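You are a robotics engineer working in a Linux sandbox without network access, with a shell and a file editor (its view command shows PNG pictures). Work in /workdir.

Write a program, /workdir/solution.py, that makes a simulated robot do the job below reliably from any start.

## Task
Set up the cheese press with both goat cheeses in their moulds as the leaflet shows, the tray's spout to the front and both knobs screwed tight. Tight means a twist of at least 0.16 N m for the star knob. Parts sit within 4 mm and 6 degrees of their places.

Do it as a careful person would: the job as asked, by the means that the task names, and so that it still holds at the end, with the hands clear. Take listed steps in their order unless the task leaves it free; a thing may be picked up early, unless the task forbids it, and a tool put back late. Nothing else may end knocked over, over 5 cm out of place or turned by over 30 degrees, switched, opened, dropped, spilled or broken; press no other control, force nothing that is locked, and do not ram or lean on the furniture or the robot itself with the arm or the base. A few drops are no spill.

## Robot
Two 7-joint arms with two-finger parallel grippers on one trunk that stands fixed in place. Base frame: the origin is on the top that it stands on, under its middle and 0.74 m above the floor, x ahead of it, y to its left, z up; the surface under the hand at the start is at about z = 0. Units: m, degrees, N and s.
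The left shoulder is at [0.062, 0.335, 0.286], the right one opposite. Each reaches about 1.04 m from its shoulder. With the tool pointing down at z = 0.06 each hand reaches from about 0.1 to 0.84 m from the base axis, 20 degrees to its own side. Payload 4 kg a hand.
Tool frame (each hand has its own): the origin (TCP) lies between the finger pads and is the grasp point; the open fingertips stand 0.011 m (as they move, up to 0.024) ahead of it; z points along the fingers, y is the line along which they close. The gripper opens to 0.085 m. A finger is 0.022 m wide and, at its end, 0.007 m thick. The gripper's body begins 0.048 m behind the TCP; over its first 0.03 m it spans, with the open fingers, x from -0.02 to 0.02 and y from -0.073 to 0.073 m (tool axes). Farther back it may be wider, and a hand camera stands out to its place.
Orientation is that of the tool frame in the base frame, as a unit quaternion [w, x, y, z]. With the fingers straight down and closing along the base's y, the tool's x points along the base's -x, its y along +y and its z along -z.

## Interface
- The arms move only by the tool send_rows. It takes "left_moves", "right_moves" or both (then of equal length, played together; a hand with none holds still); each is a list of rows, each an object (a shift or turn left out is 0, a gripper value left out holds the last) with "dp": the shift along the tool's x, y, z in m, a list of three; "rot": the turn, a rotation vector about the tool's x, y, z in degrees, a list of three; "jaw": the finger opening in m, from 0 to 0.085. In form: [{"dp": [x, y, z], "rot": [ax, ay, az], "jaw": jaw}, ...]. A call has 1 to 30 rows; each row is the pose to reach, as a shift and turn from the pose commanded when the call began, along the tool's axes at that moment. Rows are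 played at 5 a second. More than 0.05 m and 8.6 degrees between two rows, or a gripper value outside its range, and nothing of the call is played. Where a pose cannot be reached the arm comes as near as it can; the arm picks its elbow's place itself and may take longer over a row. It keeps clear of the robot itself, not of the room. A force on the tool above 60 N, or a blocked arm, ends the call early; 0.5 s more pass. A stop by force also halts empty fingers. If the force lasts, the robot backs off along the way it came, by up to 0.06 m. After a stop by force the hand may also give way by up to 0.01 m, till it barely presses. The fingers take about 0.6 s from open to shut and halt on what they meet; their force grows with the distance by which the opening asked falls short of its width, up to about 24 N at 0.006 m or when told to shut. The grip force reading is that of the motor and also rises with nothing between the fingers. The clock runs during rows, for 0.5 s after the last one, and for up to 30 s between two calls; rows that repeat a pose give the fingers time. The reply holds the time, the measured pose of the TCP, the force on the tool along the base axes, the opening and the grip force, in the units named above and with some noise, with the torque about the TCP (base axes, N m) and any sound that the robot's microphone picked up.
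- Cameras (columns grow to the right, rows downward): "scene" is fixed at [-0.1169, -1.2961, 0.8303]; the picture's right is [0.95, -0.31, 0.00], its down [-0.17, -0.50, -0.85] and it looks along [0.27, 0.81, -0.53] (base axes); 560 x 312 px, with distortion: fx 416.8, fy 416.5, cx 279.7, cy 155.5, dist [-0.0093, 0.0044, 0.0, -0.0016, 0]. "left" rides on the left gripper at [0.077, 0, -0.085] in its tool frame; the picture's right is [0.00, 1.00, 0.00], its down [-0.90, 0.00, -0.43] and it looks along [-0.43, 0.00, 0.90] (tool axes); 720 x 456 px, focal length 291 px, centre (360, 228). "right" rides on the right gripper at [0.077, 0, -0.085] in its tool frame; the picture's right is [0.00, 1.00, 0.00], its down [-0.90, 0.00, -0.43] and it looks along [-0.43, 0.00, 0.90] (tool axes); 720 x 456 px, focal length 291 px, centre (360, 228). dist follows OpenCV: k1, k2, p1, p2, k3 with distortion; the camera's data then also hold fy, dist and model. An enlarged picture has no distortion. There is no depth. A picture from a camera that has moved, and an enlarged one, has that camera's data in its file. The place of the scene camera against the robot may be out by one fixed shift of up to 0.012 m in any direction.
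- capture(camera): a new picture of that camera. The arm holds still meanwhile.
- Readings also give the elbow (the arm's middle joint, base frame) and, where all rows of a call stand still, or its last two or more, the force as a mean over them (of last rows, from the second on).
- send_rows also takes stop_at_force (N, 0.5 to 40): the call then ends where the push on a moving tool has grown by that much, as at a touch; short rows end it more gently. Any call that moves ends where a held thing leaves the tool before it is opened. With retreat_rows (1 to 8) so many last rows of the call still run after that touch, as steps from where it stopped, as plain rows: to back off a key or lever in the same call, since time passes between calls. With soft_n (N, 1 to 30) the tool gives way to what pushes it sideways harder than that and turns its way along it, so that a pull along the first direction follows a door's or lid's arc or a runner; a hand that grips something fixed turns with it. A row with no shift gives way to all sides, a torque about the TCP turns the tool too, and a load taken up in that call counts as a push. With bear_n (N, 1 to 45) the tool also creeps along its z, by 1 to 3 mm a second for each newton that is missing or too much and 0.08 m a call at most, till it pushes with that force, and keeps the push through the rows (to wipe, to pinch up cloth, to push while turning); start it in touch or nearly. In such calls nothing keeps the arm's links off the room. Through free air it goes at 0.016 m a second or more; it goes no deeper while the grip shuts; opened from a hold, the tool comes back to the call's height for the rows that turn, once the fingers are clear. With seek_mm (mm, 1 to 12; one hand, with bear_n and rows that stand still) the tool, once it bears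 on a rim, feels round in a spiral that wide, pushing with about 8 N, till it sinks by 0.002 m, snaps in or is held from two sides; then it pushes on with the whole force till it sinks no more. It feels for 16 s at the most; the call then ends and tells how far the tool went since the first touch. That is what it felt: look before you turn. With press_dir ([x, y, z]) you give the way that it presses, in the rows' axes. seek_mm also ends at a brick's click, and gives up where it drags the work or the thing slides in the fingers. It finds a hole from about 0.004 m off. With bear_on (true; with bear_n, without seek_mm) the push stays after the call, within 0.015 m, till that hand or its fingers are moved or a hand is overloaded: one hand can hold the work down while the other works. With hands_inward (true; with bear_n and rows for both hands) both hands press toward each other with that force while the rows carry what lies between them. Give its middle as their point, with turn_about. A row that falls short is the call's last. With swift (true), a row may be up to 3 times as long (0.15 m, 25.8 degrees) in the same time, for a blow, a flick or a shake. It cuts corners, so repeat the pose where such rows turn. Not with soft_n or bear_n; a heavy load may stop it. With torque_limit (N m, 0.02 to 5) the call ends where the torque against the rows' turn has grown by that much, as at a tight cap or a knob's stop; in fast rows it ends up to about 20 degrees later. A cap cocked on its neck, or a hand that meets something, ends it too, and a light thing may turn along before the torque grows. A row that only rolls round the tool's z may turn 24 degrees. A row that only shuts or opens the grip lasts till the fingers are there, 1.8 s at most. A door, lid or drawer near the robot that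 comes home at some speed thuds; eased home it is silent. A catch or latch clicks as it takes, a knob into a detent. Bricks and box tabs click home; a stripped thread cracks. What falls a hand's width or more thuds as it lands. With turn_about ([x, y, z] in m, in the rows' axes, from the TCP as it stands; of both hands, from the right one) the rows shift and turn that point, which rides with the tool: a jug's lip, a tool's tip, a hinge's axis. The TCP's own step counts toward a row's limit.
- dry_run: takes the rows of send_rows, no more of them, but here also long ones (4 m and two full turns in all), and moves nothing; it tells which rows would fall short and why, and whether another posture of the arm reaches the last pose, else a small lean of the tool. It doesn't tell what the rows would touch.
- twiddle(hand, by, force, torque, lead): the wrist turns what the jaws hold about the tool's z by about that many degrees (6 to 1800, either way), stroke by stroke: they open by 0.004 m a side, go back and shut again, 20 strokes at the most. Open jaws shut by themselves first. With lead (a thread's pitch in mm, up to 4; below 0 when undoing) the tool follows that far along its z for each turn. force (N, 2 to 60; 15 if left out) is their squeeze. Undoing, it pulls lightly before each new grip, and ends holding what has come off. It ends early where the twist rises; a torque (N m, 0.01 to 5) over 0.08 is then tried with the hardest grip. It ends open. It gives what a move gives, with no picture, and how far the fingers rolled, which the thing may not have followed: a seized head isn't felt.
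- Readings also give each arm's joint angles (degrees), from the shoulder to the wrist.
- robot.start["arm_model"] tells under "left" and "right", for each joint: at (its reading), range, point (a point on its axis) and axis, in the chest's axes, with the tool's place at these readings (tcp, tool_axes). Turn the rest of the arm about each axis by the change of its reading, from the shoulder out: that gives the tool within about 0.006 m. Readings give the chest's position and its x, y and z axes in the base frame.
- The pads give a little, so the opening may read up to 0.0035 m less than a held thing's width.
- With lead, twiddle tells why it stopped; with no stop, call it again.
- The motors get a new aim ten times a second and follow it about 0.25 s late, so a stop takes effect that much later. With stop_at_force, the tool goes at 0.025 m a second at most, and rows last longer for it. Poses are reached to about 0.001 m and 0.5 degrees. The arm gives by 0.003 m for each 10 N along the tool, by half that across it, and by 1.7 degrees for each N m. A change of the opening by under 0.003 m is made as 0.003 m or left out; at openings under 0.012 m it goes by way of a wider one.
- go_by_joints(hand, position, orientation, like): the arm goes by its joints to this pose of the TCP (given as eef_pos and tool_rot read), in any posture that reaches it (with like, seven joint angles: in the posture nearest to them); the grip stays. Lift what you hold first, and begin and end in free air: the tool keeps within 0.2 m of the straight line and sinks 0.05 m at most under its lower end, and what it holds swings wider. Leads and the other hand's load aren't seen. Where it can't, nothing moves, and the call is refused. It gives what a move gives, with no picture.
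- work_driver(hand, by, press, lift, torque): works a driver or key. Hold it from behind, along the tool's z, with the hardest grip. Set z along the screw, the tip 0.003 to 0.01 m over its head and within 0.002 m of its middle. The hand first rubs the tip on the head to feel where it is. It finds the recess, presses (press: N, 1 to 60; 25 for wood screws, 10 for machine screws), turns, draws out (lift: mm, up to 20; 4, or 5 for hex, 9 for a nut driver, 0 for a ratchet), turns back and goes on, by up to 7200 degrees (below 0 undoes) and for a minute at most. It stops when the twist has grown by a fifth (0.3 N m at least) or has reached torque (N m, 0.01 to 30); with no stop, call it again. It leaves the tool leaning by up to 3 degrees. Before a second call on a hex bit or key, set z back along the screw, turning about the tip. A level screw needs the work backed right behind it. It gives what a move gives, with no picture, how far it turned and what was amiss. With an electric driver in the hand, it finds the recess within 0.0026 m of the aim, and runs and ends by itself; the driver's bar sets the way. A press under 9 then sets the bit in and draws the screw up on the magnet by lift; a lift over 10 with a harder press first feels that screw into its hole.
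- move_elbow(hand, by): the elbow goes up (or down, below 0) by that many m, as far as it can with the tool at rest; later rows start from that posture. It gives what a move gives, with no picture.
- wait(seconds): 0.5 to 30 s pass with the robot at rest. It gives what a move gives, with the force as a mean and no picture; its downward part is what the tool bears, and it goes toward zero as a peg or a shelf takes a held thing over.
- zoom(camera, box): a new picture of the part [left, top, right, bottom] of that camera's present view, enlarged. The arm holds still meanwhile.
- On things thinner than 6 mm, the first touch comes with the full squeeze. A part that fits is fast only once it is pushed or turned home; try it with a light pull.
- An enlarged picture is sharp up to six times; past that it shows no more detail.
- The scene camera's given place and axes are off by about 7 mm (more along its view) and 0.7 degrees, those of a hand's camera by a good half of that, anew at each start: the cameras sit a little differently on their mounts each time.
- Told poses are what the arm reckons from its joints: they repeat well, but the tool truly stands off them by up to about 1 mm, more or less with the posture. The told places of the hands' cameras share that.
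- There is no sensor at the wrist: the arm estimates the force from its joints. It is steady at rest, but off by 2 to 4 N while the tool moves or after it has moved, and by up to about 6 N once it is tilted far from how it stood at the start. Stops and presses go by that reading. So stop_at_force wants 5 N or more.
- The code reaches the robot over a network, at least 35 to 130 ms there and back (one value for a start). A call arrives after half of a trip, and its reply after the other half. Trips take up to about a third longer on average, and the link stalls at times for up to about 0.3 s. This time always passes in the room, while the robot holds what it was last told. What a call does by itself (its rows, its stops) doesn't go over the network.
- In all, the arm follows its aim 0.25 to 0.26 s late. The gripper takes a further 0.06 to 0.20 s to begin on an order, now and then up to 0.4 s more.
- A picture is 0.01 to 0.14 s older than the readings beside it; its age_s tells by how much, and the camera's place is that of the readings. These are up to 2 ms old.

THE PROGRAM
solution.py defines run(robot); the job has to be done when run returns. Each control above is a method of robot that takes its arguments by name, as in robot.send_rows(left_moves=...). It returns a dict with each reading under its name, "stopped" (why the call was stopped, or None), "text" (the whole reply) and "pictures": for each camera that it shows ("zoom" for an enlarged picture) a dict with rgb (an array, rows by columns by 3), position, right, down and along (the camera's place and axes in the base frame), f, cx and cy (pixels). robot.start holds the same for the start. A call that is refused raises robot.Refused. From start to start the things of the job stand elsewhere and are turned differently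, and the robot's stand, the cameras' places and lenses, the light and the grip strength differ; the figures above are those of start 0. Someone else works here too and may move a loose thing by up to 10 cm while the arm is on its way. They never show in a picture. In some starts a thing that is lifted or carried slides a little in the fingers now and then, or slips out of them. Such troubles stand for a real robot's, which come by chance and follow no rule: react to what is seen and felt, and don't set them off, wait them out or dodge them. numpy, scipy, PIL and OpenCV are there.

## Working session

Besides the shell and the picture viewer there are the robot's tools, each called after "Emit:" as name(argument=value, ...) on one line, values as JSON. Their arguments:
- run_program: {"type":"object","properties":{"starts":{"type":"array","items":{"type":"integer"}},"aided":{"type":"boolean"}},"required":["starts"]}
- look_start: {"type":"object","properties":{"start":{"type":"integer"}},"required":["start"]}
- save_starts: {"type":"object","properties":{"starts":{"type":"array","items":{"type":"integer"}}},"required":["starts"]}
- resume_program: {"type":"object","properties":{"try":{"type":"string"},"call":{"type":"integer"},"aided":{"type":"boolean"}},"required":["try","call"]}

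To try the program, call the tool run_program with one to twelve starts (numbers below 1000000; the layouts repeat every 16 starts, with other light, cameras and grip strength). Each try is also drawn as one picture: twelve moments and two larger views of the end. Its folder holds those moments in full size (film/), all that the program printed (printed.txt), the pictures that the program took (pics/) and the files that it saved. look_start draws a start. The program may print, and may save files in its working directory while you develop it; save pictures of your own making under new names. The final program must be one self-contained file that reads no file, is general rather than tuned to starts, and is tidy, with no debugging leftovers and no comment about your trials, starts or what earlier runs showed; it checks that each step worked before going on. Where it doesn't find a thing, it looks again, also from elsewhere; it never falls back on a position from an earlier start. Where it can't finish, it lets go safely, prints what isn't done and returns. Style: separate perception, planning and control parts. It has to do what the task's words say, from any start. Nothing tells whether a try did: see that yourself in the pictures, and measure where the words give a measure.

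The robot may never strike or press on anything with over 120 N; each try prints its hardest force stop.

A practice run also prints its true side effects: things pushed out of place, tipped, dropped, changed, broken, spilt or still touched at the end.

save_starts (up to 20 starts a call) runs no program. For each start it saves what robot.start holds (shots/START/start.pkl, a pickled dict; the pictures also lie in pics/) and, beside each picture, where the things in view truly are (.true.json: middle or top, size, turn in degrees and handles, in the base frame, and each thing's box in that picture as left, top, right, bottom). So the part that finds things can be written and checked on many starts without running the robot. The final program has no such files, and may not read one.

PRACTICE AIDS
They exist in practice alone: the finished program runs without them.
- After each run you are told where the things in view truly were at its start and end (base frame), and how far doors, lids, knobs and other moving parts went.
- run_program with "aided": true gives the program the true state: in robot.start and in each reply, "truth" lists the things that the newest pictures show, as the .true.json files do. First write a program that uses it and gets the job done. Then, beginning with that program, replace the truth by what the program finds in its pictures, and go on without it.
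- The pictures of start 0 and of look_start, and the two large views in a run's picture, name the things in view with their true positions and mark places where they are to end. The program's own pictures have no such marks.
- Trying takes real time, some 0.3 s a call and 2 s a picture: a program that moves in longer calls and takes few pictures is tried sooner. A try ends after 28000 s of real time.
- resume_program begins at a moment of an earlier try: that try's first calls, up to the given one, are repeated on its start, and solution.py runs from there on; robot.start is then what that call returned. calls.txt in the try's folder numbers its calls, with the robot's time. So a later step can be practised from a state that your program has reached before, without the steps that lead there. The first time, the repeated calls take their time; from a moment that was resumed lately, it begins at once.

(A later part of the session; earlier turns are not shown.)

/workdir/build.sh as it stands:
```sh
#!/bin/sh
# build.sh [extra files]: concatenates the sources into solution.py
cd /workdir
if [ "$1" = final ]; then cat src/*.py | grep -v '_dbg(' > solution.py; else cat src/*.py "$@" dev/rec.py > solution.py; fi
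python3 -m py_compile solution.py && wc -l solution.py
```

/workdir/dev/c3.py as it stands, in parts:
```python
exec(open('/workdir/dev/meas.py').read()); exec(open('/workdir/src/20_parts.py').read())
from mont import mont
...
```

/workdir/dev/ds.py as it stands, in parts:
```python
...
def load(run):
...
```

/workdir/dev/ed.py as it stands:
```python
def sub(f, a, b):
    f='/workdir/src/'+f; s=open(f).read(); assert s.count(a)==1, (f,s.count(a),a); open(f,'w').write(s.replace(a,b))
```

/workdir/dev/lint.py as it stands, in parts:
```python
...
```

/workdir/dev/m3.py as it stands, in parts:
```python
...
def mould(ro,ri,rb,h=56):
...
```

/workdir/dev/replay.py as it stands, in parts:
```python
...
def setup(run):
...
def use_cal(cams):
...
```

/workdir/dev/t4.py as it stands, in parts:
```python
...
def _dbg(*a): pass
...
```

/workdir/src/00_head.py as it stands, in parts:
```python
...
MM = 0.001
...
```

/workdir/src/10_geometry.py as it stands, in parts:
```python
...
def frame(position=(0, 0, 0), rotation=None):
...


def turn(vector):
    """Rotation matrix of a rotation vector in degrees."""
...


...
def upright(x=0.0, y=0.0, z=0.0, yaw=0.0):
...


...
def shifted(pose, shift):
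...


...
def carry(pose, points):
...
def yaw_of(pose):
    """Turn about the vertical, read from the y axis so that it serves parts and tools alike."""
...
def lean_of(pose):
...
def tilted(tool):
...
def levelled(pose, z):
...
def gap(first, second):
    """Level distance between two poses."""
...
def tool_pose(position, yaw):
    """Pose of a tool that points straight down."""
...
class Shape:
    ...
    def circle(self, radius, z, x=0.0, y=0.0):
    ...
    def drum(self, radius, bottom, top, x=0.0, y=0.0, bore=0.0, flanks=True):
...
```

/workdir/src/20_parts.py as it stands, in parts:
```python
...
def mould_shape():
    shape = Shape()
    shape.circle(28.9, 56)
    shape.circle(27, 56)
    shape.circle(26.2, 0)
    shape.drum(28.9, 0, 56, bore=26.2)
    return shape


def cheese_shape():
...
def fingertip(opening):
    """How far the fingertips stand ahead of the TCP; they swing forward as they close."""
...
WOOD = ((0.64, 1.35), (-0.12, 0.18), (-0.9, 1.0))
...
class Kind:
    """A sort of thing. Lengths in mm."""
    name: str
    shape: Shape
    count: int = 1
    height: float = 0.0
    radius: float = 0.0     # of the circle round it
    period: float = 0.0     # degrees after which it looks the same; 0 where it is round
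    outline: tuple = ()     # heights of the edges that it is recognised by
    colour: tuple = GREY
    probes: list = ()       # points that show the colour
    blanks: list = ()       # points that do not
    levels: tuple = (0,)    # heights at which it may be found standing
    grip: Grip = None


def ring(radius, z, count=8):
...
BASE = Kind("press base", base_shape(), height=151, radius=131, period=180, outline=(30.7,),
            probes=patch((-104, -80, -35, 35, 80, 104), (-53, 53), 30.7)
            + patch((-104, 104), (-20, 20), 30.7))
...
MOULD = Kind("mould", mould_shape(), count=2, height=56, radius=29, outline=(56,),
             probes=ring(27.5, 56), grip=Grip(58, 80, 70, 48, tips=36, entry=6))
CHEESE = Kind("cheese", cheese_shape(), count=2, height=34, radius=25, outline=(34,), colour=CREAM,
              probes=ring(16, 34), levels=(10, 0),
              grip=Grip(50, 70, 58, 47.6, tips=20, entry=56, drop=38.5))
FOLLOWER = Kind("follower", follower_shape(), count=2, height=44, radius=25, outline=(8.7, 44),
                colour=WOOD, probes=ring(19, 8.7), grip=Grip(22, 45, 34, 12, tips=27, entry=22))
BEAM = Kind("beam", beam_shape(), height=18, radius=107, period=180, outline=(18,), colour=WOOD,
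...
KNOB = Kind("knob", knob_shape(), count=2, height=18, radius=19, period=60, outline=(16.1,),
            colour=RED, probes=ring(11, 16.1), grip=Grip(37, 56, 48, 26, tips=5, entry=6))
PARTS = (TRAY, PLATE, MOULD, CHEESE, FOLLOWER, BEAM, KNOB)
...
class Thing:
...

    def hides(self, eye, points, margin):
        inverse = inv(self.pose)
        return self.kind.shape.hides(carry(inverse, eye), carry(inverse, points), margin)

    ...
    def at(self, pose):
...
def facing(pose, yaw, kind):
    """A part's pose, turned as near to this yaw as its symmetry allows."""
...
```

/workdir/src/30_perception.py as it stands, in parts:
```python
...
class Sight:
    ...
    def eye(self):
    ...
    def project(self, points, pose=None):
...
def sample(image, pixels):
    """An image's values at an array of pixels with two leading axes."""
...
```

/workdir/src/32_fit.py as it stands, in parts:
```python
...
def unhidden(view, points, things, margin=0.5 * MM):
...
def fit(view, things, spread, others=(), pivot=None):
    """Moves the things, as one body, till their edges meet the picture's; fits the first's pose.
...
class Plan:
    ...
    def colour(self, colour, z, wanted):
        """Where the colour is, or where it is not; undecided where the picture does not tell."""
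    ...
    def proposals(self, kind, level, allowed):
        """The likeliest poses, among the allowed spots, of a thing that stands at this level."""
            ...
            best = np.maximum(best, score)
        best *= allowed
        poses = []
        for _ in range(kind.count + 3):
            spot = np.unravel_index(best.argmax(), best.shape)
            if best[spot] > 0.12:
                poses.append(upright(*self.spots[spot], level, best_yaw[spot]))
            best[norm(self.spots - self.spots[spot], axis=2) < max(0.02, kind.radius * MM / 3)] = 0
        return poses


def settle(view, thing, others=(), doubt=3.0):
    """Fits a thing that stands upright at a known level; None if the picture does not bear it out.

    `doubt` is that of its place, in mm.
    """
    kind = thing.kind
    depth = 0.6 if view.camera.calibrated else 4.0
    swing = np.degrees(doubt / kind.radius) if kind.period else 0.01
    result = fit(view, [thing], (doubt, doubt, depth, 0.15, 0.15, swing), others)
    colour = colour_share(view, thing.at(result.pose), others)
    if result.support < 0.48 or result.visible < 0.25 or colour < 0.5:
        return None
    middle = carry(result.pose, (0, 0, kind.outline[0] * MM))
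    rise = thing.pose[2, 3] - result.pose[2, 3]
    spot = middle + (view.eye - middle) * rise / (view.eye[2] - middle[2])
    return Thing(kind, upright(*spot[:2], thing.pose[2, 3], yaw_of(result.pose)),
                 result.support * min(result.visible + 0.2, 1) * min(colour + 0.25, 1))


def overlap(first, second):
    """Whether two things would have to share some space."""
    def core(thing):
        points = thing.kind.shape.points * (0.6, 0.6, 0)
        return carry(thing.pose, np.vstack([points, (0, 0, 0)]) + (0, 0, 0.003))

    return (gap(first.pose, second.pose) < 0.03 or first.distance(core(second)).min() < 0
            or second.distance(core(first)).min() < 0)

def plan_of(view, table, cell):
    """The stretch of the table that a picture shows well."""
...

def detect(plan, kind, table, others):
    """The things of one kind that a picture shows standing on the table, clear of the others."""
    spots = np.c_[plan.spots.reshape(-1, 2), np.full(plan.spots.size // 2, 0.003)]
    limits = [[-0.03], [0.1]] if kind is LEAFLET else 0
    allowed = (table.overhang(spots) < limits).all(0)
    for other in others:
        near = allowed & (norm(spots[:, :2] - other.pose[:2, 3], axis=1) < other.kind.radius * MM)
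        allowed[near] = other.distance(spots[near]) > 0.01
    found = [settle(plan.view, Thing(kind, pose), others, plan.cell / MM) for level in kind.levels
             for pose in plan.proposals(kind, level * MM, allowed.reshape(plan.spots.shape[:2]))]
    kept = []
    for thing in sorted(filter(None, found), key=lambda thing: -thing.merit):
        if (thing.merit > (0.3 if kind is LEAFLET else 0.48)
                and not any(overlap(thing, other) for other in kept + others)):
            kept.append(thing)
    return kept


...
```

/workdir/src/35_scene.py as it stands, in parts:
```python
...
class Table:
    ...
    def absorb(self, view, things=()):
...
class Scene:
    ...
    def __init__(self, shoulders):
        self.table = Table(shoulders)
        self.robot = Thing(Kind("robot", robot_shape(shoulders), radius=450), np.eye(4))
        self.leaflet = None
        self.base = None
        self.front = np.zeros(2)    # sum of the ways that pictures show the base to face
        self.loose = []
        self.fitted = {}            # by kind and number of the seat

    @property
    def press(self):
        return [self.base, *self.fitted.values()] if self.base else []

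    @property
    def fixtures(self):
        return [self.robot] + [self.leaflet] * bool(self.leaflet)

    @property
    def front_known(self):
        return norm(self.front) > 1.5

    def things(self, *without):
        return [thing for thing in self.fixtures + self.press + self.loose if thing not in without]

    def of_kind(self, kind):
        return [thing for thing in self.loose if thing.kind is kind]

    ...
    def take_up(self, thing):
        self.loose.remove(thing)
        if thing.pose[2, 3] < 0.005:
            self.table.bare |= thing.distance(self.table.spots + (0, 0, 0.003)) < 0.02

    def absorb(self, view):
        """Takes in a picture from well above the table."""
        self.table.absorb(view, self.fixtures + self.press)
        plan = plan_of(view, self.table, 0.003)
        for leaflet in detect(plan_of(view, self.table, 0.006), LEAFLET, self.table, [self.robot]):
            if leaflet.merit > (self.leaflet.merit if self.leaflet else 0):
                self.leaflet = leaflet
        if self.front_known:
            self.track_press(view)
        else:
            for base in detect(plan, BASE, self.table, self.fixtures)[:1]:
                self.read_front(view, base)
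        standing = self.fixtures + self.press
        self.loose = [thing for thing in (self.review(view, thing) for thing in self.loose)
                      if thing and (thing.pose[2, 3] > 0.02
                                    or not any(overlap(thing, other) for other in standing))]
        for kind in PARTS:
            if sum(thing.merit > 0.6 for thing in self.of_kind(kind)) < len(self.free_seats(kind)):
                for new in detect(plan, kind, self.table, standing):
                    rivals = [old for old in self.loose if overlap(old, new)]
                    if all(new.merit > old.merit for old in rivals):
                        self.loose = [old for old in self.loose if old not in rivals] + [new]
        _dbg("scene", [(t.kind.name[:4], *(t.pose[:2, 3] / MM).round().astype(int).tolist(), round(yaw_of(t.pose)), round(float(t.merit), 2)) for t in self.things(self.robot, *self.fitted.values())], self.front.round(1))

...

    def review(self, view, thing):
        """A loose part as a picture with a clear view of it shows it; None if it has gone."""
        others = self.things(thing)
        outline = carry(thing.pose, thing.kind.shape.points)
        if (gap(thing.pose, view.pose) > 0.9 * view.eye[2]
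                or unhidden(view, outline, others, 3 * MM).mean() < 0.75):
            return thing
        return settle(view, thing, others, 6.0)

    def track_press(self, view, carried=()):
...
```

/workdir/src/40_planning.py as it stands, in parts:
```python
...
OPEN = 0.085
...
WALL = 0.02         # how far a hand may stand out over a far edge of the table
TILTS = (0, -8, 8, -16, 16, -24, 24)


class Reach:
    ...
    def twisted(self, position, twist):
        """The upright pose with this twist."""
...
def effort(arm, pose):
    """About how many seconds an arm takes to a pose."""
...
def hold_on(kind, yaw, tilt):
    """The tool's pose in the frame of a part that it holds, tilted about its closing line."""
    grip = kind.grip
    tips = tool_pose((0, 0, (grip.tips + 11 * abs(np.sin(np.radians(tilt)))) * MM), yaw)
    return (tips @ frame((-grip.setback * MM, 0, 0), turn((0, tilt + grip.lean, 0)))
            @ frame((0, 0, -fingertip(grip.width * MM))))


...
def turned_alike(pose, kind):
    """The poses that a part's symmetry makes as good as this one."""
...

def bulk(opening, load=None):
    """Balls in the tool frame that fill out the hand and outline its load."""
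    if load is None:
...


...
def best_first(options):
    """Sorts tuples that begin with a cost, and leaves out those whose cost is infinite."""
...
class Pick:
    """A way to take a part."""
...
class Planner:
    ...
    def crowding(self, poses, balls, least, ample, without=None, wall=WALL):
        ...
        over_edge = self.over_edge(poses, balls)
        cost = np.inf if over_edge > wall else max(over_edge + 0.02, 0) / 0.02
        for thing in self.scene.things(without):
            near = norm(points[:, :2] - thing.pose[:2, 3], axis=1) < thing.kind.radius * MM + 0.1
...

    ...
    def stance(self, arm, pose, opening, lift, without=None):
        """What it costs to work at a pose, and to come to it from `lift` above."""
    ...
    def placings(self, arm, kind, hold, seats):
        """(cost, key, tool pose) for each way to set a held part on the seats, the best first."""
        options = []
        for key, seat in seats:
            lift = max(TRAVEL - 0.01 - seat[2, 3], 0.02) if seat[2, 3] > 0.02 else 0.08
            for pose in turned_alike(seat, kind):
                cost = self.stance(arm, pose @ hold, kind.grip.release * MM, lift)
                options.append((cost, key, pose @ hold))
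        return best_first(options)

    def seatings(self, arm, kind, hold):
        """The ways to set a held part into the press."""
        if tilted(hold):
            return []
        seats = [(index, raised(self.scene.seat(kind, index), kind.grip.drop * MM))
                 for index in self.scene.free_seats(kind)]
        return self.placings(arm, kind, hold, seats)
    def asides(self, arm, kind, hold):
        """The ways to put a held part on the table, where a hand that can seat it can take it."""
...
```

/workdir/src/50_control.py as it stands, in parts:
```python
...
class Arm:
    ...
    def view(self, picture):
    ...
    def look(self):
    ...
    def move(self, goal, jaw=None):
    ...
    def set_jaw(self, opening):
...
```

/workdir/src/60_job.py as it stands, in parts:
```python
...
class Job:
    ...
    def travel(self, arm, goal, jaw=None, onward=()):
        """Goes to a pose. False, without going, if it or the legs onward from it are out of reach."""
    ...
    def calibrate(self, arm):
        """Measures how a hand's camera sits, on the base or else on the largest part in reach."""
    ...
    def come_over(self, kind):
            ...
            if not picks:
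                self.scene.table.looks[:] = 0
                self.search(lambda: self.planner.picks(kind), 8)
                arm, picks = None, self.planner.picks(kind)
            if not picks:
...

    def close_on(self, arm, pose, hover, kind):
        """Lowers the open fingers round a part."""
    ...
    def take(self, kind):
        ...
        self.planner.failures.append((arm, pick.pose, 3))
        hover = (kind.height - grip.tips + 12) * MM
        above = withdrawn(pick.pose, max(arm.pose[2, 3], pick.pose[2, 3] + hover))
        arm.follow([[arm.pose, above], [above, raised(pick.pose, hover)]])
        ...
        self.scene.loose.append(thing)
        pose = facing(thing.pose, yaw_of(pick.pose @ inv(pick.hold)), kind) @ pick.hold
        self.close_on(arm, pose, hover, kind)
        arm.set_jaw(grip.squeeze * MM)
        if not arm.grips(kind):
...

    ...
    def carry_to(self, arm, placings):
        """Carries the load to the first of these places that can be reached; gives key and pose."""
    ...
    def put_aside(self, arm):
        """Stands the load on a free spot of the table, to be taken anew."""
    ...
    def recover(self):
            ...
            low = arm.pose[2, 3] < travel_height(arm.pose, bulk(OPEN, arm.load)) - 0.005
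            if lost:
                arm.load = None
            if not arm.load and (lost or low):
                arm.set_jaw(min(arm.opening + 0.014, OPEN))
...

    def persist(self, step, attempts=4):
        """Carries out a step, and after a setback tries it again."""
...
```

View /workdir/dev/a.png

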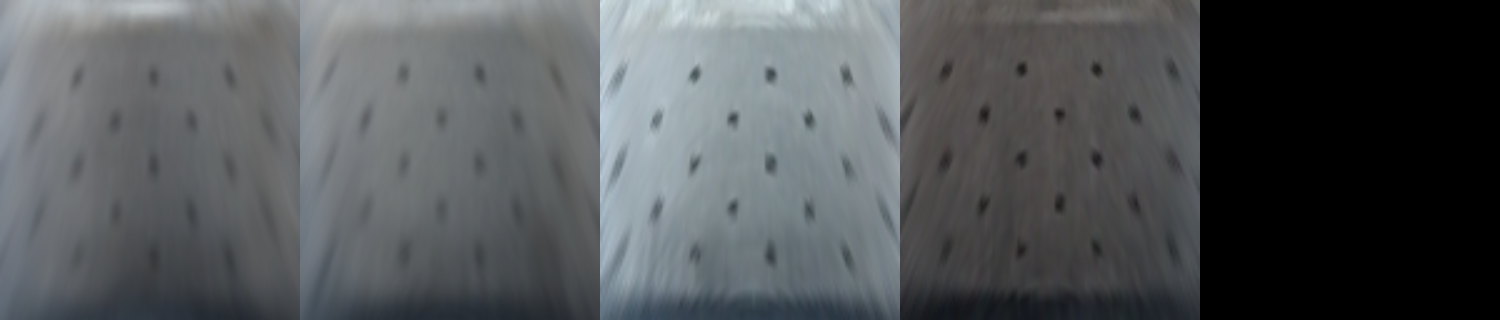

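```bash
cd /workdir; cp -r src /tmp/src_020; cat > /tmp/e.py <<'EOF'
exec(open('/workdir/dev/ed.py').read())
A='20_parts.py'
sub(A,'''    shape.circle(26.2, 0)
    shape.drum(28.9, 0, 56, bore=26.2)
''','''    shape.circle(26.2, 0)
    shape.drum(28.9, 0, 56, bore=26.2)
    shape.spacing = 4.0
    shape.circle(28.9, 0.3)
''')
sub(A,'''    grip: Grip = None
''','''    fallen: tuple = ()      # lean and height of its origin where it has fallen on its side
    grip: Grip = None
''')
sub(A,'''probes=ring(27.5, 56), grip=''','''probes=ring(27.5, 56), fallen=(90, 28.9), grip=''')
sub(A,'''levels=(10, 0),
''','''levels=(10, 0), fallen=(90, 25),
''')
sub(A,'''colour=WOOD, probes=ring(19, 8.7), grip=''','''colour=WOOD, probes=ring(19, 8.7), fallen=(112, 26.6),
                grip=''')
sub(A,'''probes=ring(11, 16.1), grip=''','''probes=ring(11, 16.1), fallen=(90, 17),
            grip=''')
sub(A,'''    def hides(self, eye, points, margin):
        inverse = inv(self.pose)''','''    @property
    def lying(self):
        return lean_of(self.pose) > 45

    @property
    def outline(self):
        return carry(self.pose, self.kind.shape.points)

    def hides(self, eye, points, margin):
        inverse = inv(self.pose)''')
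F='32_fit.py'
sub(F,'''        return poses


def settle(''','''        return poses

    def fallen_proposals(self, kind, level, allowed):
        """Poses on its side for a part, at each patch that has its colour and about its size."""
        lean, height = kind.fallen
        rest = frame((0, 0, level + height * MM), turn((0, lean, 0)))
        middle = carry(rest, (0, 0, kind.height / 2 * MM))
        patches = (self.colour(kind.colour, middle[2], 1) == 1) & allowed
        patches = cv2.morphologyEx(patches.astype(np.uint8), cv2.MORPH_OPEN, np.ones((3, 3)))
        _, _, sizes, centres = cv2.connectedComponentsWithStats(patches)
        shares = sizes[:, cv2.CC_STAT_AREA] * (self.cell / MM) ** 2 / (2 * kind.radius * kind.height)
        return [upright(*(self.low + self.cell * centre[::-1]), 0, yaw) @ frame((-middle[0], 0, 0)) @ rest
                for centre in centres[(shares > 0.4) & (shares < 2.6)] for yaw in range(0, 360, 20)]


def right_way_round(view, mould):
    """A lying mould with its ends told apart: its rows of holes are a little nearer its foot."""
    x, y, _ = carry(inv(mould.pose), view.eye)
    angles, heights = np.meshgrid(np.arctan2(y, x) + np.linspace(-0.8, 0.8, 80), np.arange(5.5, 51, 0.5))
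    wall = np.dstack([28.9 * np.cos(angles), 28.9 * np.sin(angles), heights]) * MM
    light = sample(view.tint, view.project(carry(mould.pose, wall)))[..., 2]
    dark = np.maximum(cv2.blur(light, (1, 19)) - light, 0) ** 2
    rows = (dark * np.exp(2j * np.pi * (heights - mould.kind.height / 2) / 9)).sum() / (dark.sum() + 1e-9)
    _dbg("holes", round(abs(rows), 2), round(np.angle(rows) / 2 / np.pi * 9, 2))
    if rows.imag < 0.1:
        return mould
    return mould.at(mould.pose @ frame((0, 0, mould.kind.height * MM), turn((180, 0, 0))))


def settle(''')
sub(F,'''    """Fits a thing that stands upright at a known level;''','''    """Fits a thing that rests at a known level;''')
sub(F,'''    kind = thing.kind
    depth = 0.6 if view.camera.calibrated else 4.0
    swing = np.degrees(doubt / kind.radius) if kind.period else 0.01
    result = fit(view, [thing], (doubt, doubt, depth, 0.15, 0.15, swing), others)
''','''    kind, z = thing.kind, thing.pose[2, 3]
    depth = 0.6 if view.camera.calibrated else 4.0
    swing = np.degrees(doubt / kind.radius) if kind.period or thing.lying else 0.01
    foot = levelled(thing.pose, z)
    pivot = frame(carry(thing.pose, (0, 0, kind.height / 2 * MM))) if thing.lying else foot
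    result = fit(view, [thing], (doubt, doubt, depth, 0.15, 0.15, swing), others, pivot)
''')
sub(F,'''    rise = thing.pose[2, 3] - result.pose[2, 3]
    spot = middle + (view.eye - middle) * rise / (view.eye[2] - middle[2])
    return Thing(kind, upright(*spot[:2], thing.pose[2, 3], yaw_of(result.pose)),
''','''    slide = (view.eye - middle) * (z - result.pose[2, 3]) / (view.eye[2] - middle[2])
    return Thing(kind, levelled(shifted(result.pose, slide), z) @ inv(foot) @ thing.pose,
''')
sub(F,'''def detect(plan, kind, table, others):
    """The things of one kind that a picture shows standing on the table, clear of the others."""''','''def detect(plan, kind, table, others, upset=False):
    """The things of one kind that a picture shows on the table, clear of the others.

    Only after an upset does it look for things that lie on their side as well.
    """''')
sub(F,'''    found = [settle(plan.view, Thing(kind, pose), others, plan.cell / MM) for level in kind.levels
             for pose in plan.proposals(kind, level * MM, allowed.reshape(plan.spots.shape[:2]))]
''','''    allowed = allowed.reshape(plan.spots.shape[:2])
    found = [settle(plan.view, Thing(kind, pose), others, plan.cell / MM) for level in kind.levels
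             for pose in plan.proposals(kind, level * MM, allowed)]
    if upset and kind.fallen:
        found += [settle(plan.view, Thing(kind, pose), others, 4.0) for level in kind.levels
                  for pose in plan.fallen_proposals(kind, level * MM, allowed)]
''')
S='35_scene.py'
sub(S,'''        self.fitted = {}            # by kind and number of the seat
''','''        self.fitted = {}            # by kind and number of the seat
        self.upset = False          # whether anything may have fallen over
''')
sub(S,'detect(plan, kind, self.table, standing):','detect(plan, kind, self.table, standing, self.upset):')
sub(S,'''        _dbg("scene", [(t.kind.name[:4], ''','''        self.loose = [right_way_round(view, thing) if thing.kind is MOULD and thing.lying
                      and self.in_clear_view(view, thing) else thing for thing in self.loose]
        _dbg("scene", [(t.kind.name[:4] + "_" * int(t.lying), ''')
sub(S,'''    def review(self, view, thing):
        """A loose part as a picture with a clear view of it shows it; None if it has gone."""
        others = self.things(thing)
        outline = carry(thing.pose, thing.kind.shape.points)
        if (gap(thing.pose, view.pose) > 0.9 * view.eye[2]
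                or unhidden(view, outline, others, 3 * MM).mean() < 0.75):
            return thing
        return settle(view, thing, others, 6.0)
''','''    def in_clear_view(self, view, thing):
        steep = gap(thing.pose, view.pose) < (1.8 if tilted(view.tool) else 0.9) * view.eye[2]
        return steep and unhidden(view, thing.outline, self.things(thing), 3 * MM).mean() > 0.75

    def review(self, view, thing):
        """A loose part as a picture with a clear view of it shows it; None if it has gone."""
        return settle(view, thing, self.things(thing), 6.0) if self.in_clear_view(view, thing) else thing
''')
EOF
python3 /tmp/e.py; ./build.sh; cat > /tmp/v.py <<'EOF'
exec(open('/workdir/dev/replay.py').read())
st,cams,V,arms,sc,P=setup('/workdir/runs/020_start12'); use_cal(cams)
for v in V.values(): sc.table.absorb(v)
base=Thing(BASE,upright(.385,-.168,0,-117)); ims=[]
for n in (129,186,192,242):
    v=V[n]; t0=time.time(); plan=plan_of(v,sc.table,.003)
    for kind in (MOULD,CHEESE,FOLLOWER,KNOB):
        F=detect(plan,kind,sc.table,[sc.robot,base],True)
        for t in F:
            if t.lying and kind is MOULD: t=right_way_round(v,t); t=settle(v,t); right_way_round(v,t)
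            print(n,kind.name,t.lying,(carry(t.pose,(0,0,kind.height/2000))*1000).round(1),t.pose[:3,2].round(2),round(t.merit,2))
    print(round(time.time()-t0,1),'s')
EOF
python3 /tmp/v.py
```

```text
2205 solution.py
# holes 0.93 -0.01
# holes 0.93 -0.01
129 mould True [373.4 352.7  28.9] [-0.99 -0.13  0.  ] 0.87
129 mould False [437.5 202.5  28. ] [0. 0. 1.] 0.68
1.9 s
# holes 0.84 0.24
# holes 0.83 -0.18
186 mould True [373.3 351.7  28.9] [-0.99 -0.11 -0.  ] 0.65
3.1 s
# holes 0.88 0.43
# holes 0.88 -0.34
192 mould True [372.9 352.1  28.9] [-0.99 -0.12 -0.  ] 0.68
192 follower False [582.6 -93.4  22. ] [0. 0. 1.] 0.82
4.3 s
# holes 0.87 0.27
# holes 0.88 -0.23
242 mould True [372.9 353.1  28.9] [-0.99 -0.13 -0.  ] 0.57
3.5 s
```

```bash
cd /workdir; cat > /tmp/e.py <<'EOF'
exec(open('/workdir/dev/ed.py').read())
s=open('/workdir/src/32_fit.py').read(); i=s.index('def right_way_round'); j=s.index('def settle(')
open('/workdir/src/32_fit.py','w').write(s[:i]+s[j:])
sub('35_scene.py','''        self.loose = [right_way_round(view, thing) if thing.kind is MOULD and thing.lying
                      and self.in_clear_view(view, thing) else thing for thing in self.loose]
''','')
sub('35_scene.py','''    def in_clear_view(self, view, thing):
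        steep = gap(thing.pose, view.pose) < (1.8 if tilted(view.tool) else 0.9) * view.eye[2]
        return steep and unhidden(view, thing.outline, self.things(thing), 3 * MM).mean() > 0.75

    def review(self, view, thing):
        """A loose part as a picture with a clear view of it shows it; None if it has gone."""
        return settle(view, thing, self.things(thing), 6.0) if self.in_clear_view(view, thing) else thing
''','''    def review(self, view, thing):
        """A loose part as a picture with a clear view of it shows it; None if it has gone."""
        others = self.things(thing)
        if (gap(thing.pose, view.pose) > 0.9 * view.eye[2]
                or unhidden(view, thing.outline, others, 3 * MM).mean() < 0.75):
            return thing
        return settle(view, thing, others, 6.0)
''')
sub('35_scene.py','''        if thing.pose[2, 3] < 0.005:
''','''        if thing.outline[:, 2].min() < 0.008 + thing.kind.shape.points[:, 2].min():
''') if 0 else None
sub('20_parts.py','shape.circle(28.9, 0.3)','shape.circle(28.9, 0)')
P='40_planning.py'
sub(P,'''TILTS = (0, -8, 8, -16, 16, -24, 24)
''','''TILTS = (0, -8, 8, -16, 16, -24, 24)        # of a hand against a part that stands
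STEEP = (-35, 35, -45, 45, -55, 55, -65, 65)    # and against one that is to be stood up
''')
sub(P,'''    grip = kind.grip
    tips = tool_pose((0, 0, (grip.tips + 11 * abs(np.sin(np.radians(tilt)))) * MM), yaw)
    return (tips @ frame((-grip.setback * MM, 0, 0), turn((0, tilt + grip.lean, 0)))
            @ frame((0, 0, -fingertip(grip.width * MM))))
''','''    grip, sine, cosine = kind.grip, abs(np.sin(np.radians(tilt))), np.cos(np.radians(tilt))
    lowest = grip.tips * (0.55 if tilt in STEEP else 1)
    pads = tool_pose((0, 0, (lowest + 11 * sine + 7 * cosine) * MM), yaw)
    return (pads @ frame((-grip.setback * MM, 0, 0), turn((0, tilt + grip.lean, 0)))
            @ frame((0, 0, 0.007 - fingertip(grip.width * MM))))
''')
sub(P,'''        cost = np.inf if over_edge > wall else max(over_edge + 0.02, 0) / 0.02
''','''        if over_edge > wall or (points[:, 2] - radii).min() < -0.001:
            return np.inf
        cost = max(over_edge + 0.02, 0) / 0.02
''')
sub(P,'''        options = []
        for arm, yaw, tilt in product(self.arms, kind.grip.yaws, TILTS):
            hold = hold_on(kind, yaw, tilt)
            seatings = self.seatings(arm, kind, hold)
            onward, _, place = seatings[0] if seatings else (8 + abs(tilt) / 6, None, None)
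            for thing in self.scene.of_kind(kind):
                for pose in turned_alike(thing.pose, kind):
                    pose = pose @ hold
                    lift = max(kind.height - kind.grip.tips + 20, 50) * MM
                    cost = (self.stance(arm, pose, kind.grip.opening * MM, lift, thing) + onward
                            + 0.1 * effort(arm, pose) - 2 * thing.merit
                            + 15 * (not arm.camera.calibrated))
                    options.append(Pick(cost, arm, thing, pose, hold, place))
''','''        options, lift = [], max(kind.height - kind.grip.tips + 20, 50) * MM
        for arm, thing in product(self.arms, self.scene.of_kind(kind)):
            for hold, poses in holds_on(thing):
                seatings = self.seatings(arm, kind, hold)
                onward, _, place = seatings[0] if seatings else (38 - lean_of(hold) / 6, None, None)
                for pose in poses:
                    cost = (self.stance(arm, pose, kind.grip.opening * MM, lift, thing) + onward
                            + 0.1 * effort(arm, pose) - 2 * thing.merit
                            + 15 * (not arm.camera.calibrated) + 12 * (1 + pose[2, 2]))
                    options.append(Pick(cost, arm, thing, pose, hold, place))
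''')
sub(P,'''def bulk(opening''','''def holds_on(thing):
    """The holds on a loose part, each with the poses of the tool that give it."""
    kind = thing.kind
    if thing.lying:
        holds = [hold_on(kind, yaw, tilt) for yaw, tilt in product((0, 180), STEEP)]
        return [(hold, [thing.pose @ hold]) for hold in holds if lean_of(thing.pose @ hold) > 110]
    holds = [hold_on(kind, yaw, tilt) for yaw, tilt in product(kind.grip.yaws, TILTS)]
    return [(hold, [pose @ hold for pose in turned_alike(thing.pose, kind)]) for hold in holds]


def bulk(opening''')
J='60_job.py'
sub(J,'''                self.scene.table.looks[:] = 0
''','''                self.scene.table.looks[:] = 0
                self.scene.upset = True
''')
sub(J,'''        hover = (kind.height - grip.tips + 12) * MM
''','''        hover = (2 * kind.radius if pick.thing.lying else kind.height - grip.tips + 12) * MM
''')
sub(J,'''        pose = facing(thing.pose, yaw_of(pick.pose @ inv(pick.hold)), kind) @ pick.hold
        self.close_on(arm, pose, hover, kind)
''','''        self.close_on(arm, thing.pose @ inv(pick.thing.pose) @ pick.pose, hover, kind)
''')
sub(J,'''            if lost:
                arm.load = None
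''','''            if lost:
                arm.load, self.scene.upset = None, True
''')
EOF
python3 /tmp/e.py; cat > /tmp/exp.py <<'EOF'

def run(robot):
    import os
    job = Job(robot); sc = job.scene; P = job.planner
    job.persist(job.survey, 2)
    for arm in job.arms:
        with suppress(Setback): job.calibrate(arm)
    global TILTS
    for kind in (MOULD, CHEESE, FOLLOWER, KNOB):
        keep = TILTS; TILTS = (45, -45); seatings = P.seatings; P.seatings = lambda *a: []
        try: job.persist(lambda: job.take(kind))
        finally: TILTS = keep
        arm = next(a for a in job.arms if a.load)
        hold = inv(arm.load.pose)
        spot = P.asides(arm, kind, hold)[0][2] @ arm.load.pose
        P.seatings = seatings
        lean, h = kind.fallen; opts = []
        for yaw in range(0, 360, 25):
            for k in (0, 15, 30, 45, 60, 75, 90, 105, 120, 135, 150, 165):
                pass
            for sgn in (1, -1):
                ax = hold[:3, 1] * sgn
                pose = upright(*spot[:2, 3], 0, yaw) @ frame((0, 0, (h + 14) * MM), turn(ax * 92)) @ frame((0, 0, -kind.height / 2 * MM)) @ hold
                if lean_of(pose) > 120: opts.append((P.stance(arm, pose, kind.grip.opening * MM, 0.05), None, pose))
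        _, pose = job.carry_to(arm, best_first(opts))
        arm.move(pose); arm.set_jaw(kind.grip.opening * MM); arm.load = None
        arm.move(arm.overhead); sc.upset = True
        _dbg('LAID', kind.name, (spot[:2, 3] / MM).round())
        up = Thing(kind, arm.reach.twisted(np.r_[spot[:2, 3], 0.2], 0))
        job.travel(arm, up.pose, OPEN)
        others = sc.of_kind(kind)
        sc.absorb(arm.look())
        allof = sc.of_kind; sc.of_kind = lambda k: [t for t in allof(k) if k is not kind or gap(t.pose, spot) < 0.12 and (t.lying or gap(t.pose, spot) < 0.05)]
        P.seatings = lambda *a: []
        try:
            job.persist(lambda: job.take(kind), 2)
            P.seatings = seatings
            job.put_aside(next(a for a in job.arms if a.load))
            sc.absorb(arm.look())
            print(kind.name, 'stood', [(t.lying, round(t.merit, 2)) for t in allof(kind)])
        except Setback as e:
            print(kind.name, e)
        sc.of_kind = allof; P.seatings = seatings; P.failures.clear()
EOF
./build.sh /tmp/exp.py; python3 dev/lint.py; python3 dev/t4.py 0 4
```

```text
2243 solution.py
undefined set()
unused []
attrs? ['append', 'pop', 'remove', 'update']
0 11s face173 lcal1 rcal1 ~10 tr:r2.3/t2 pl:r1.0 mo:l0.4 mo:r1.1 ch:r1.9 ch:r2.4 fo:r1.6 fo:r1.7 gap0.15 gap0.15 be:l3.2 ~2 kn:r9.7/t8>aside kn:r0.1 ~5 kn:r11.8/t16>aside kn:r0.1
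4 9s face247 lcal0 rcal1 ~10 tr:r2.1/t2 pl:r1.7 mo:r1.3 gap0.18 gap0.18 mo:r2.1 ch:r1.8 ch:r1.9 fo:r1.6 fo:r1.7 be:r0.2 kn:r0.1 gap0.15 ~5 kn:l14.4/t16>aside kn:r0.3
```

```bash
cd /workdir && ls && cat build.sh && cat /tmp/exp.py && wc -l src/*.py
```

```text
__pycache__
build.sh
dev
pics
runs
shots
solution.py
src
start0
#!/bin/sh
# build.sh [extra files]: concatenates the sources into solution.py
cd /workdir
if [ "$1" = final ]; then cat src/*.py | grep -v '_dbg(' > solution.py; else cat src/*.py "$@" dev/rec.py > solution.py; fi
python3 -m py_compile solution.py && wc -l solution.py

def run(robot):
    import os
    job = Job(robot); sc = job.scene; P = job.planner
    job.persist(job.survey, 2)
    for arm in job.arms:
        with suppress(Setback): job.calibrate(arm)
    global TILTS
    for kind in (MOULD, CHEESE, FOLLOWER, KNOB):
        keep = TILTS; TILTS = (45, -45); seatings = P.seatings; P.seatings = lambda *a: []
        try: job.persist(lambda: job.take(kind))
        finally: TILTS = keep
        arm = next(a for a in job.arms if a.load)
        hold = inv(arm.load.pose)
        spot = P.asides(arm, kind, hold)[0][2] @ arm.load.pose
        P.seatings = seatings
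        lean, h = kind.fallen; opts = []
        for yaw in range(0, 360, 25):
            for k in (0, 15, 30, 45, 60, 75, 90, 105, 120, 135, 150, 165):
                pass
            for sgn in (1, -1):
                ax = hold[:3, 1] * sgn
                pose = upright(*spot[:2, 3], 0, yaw) @ frame((0, 0, (h + 14) * MM), turn(ax * 92)) @ frame((0, 0, -kind.height / 2 * MM)) @ hold
                if lean_of(pose) > 120: opts.append((P.stance(arm, pose, kind.grip.opening * MM, 0.05), None, pose))
        _, pose = job.carry_to(arm, best_first(opts))
        arm.move(pose); arm.set_jaw(kind.grip.opening * MM); arm.load = None
        arm.move(arm.overhead); sc.upset = True
        _dbg('LAID', kind.name, (spot[:2, 3] / MM).round())
        up = Thing(kind, arm.reach.twisted(np.r_[spot[:2, 3], 0.2], 0))
        job.travel(arm, up.pose, OPEN)
        others = sc.of_kind(kind)
        sc.absorb(arm.look())
        allof = sc.of_kind; sc.of_kind = lambda k: [t for t in allof(k) if k is not kind or gap(t.pose, spot) < 0.12 and (t.lying or gap(t.pose, spot) < 0.05)]
        P.seatings = lambda *a: []
        try:
            job.persist(lambda: job.take(kind), 2)
            P.seatings = seatings
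            job.put_aside(next(a for a in job.arms if a.load))
            sc.absorb(arm.look())
            print(kind.name, 'stood', [(t.lying, round(t.merit, 2)) for t in allof(kind)])
        except Setback as e:
            print(kind.name, e)
        sc.of_kind = allof; P.seatings = seatings; P.failures.clear()
   20 src/00_head.py
  178 src/10_geometry.py
  293 src/20_parts.py
  114 src/30_perception.py
  374 src/32_fit.py
  177 src/35_scene.py
  398 src/40_planning.py
  192 src/50_control.py
  413 src/60_job.py
 2159 total
```

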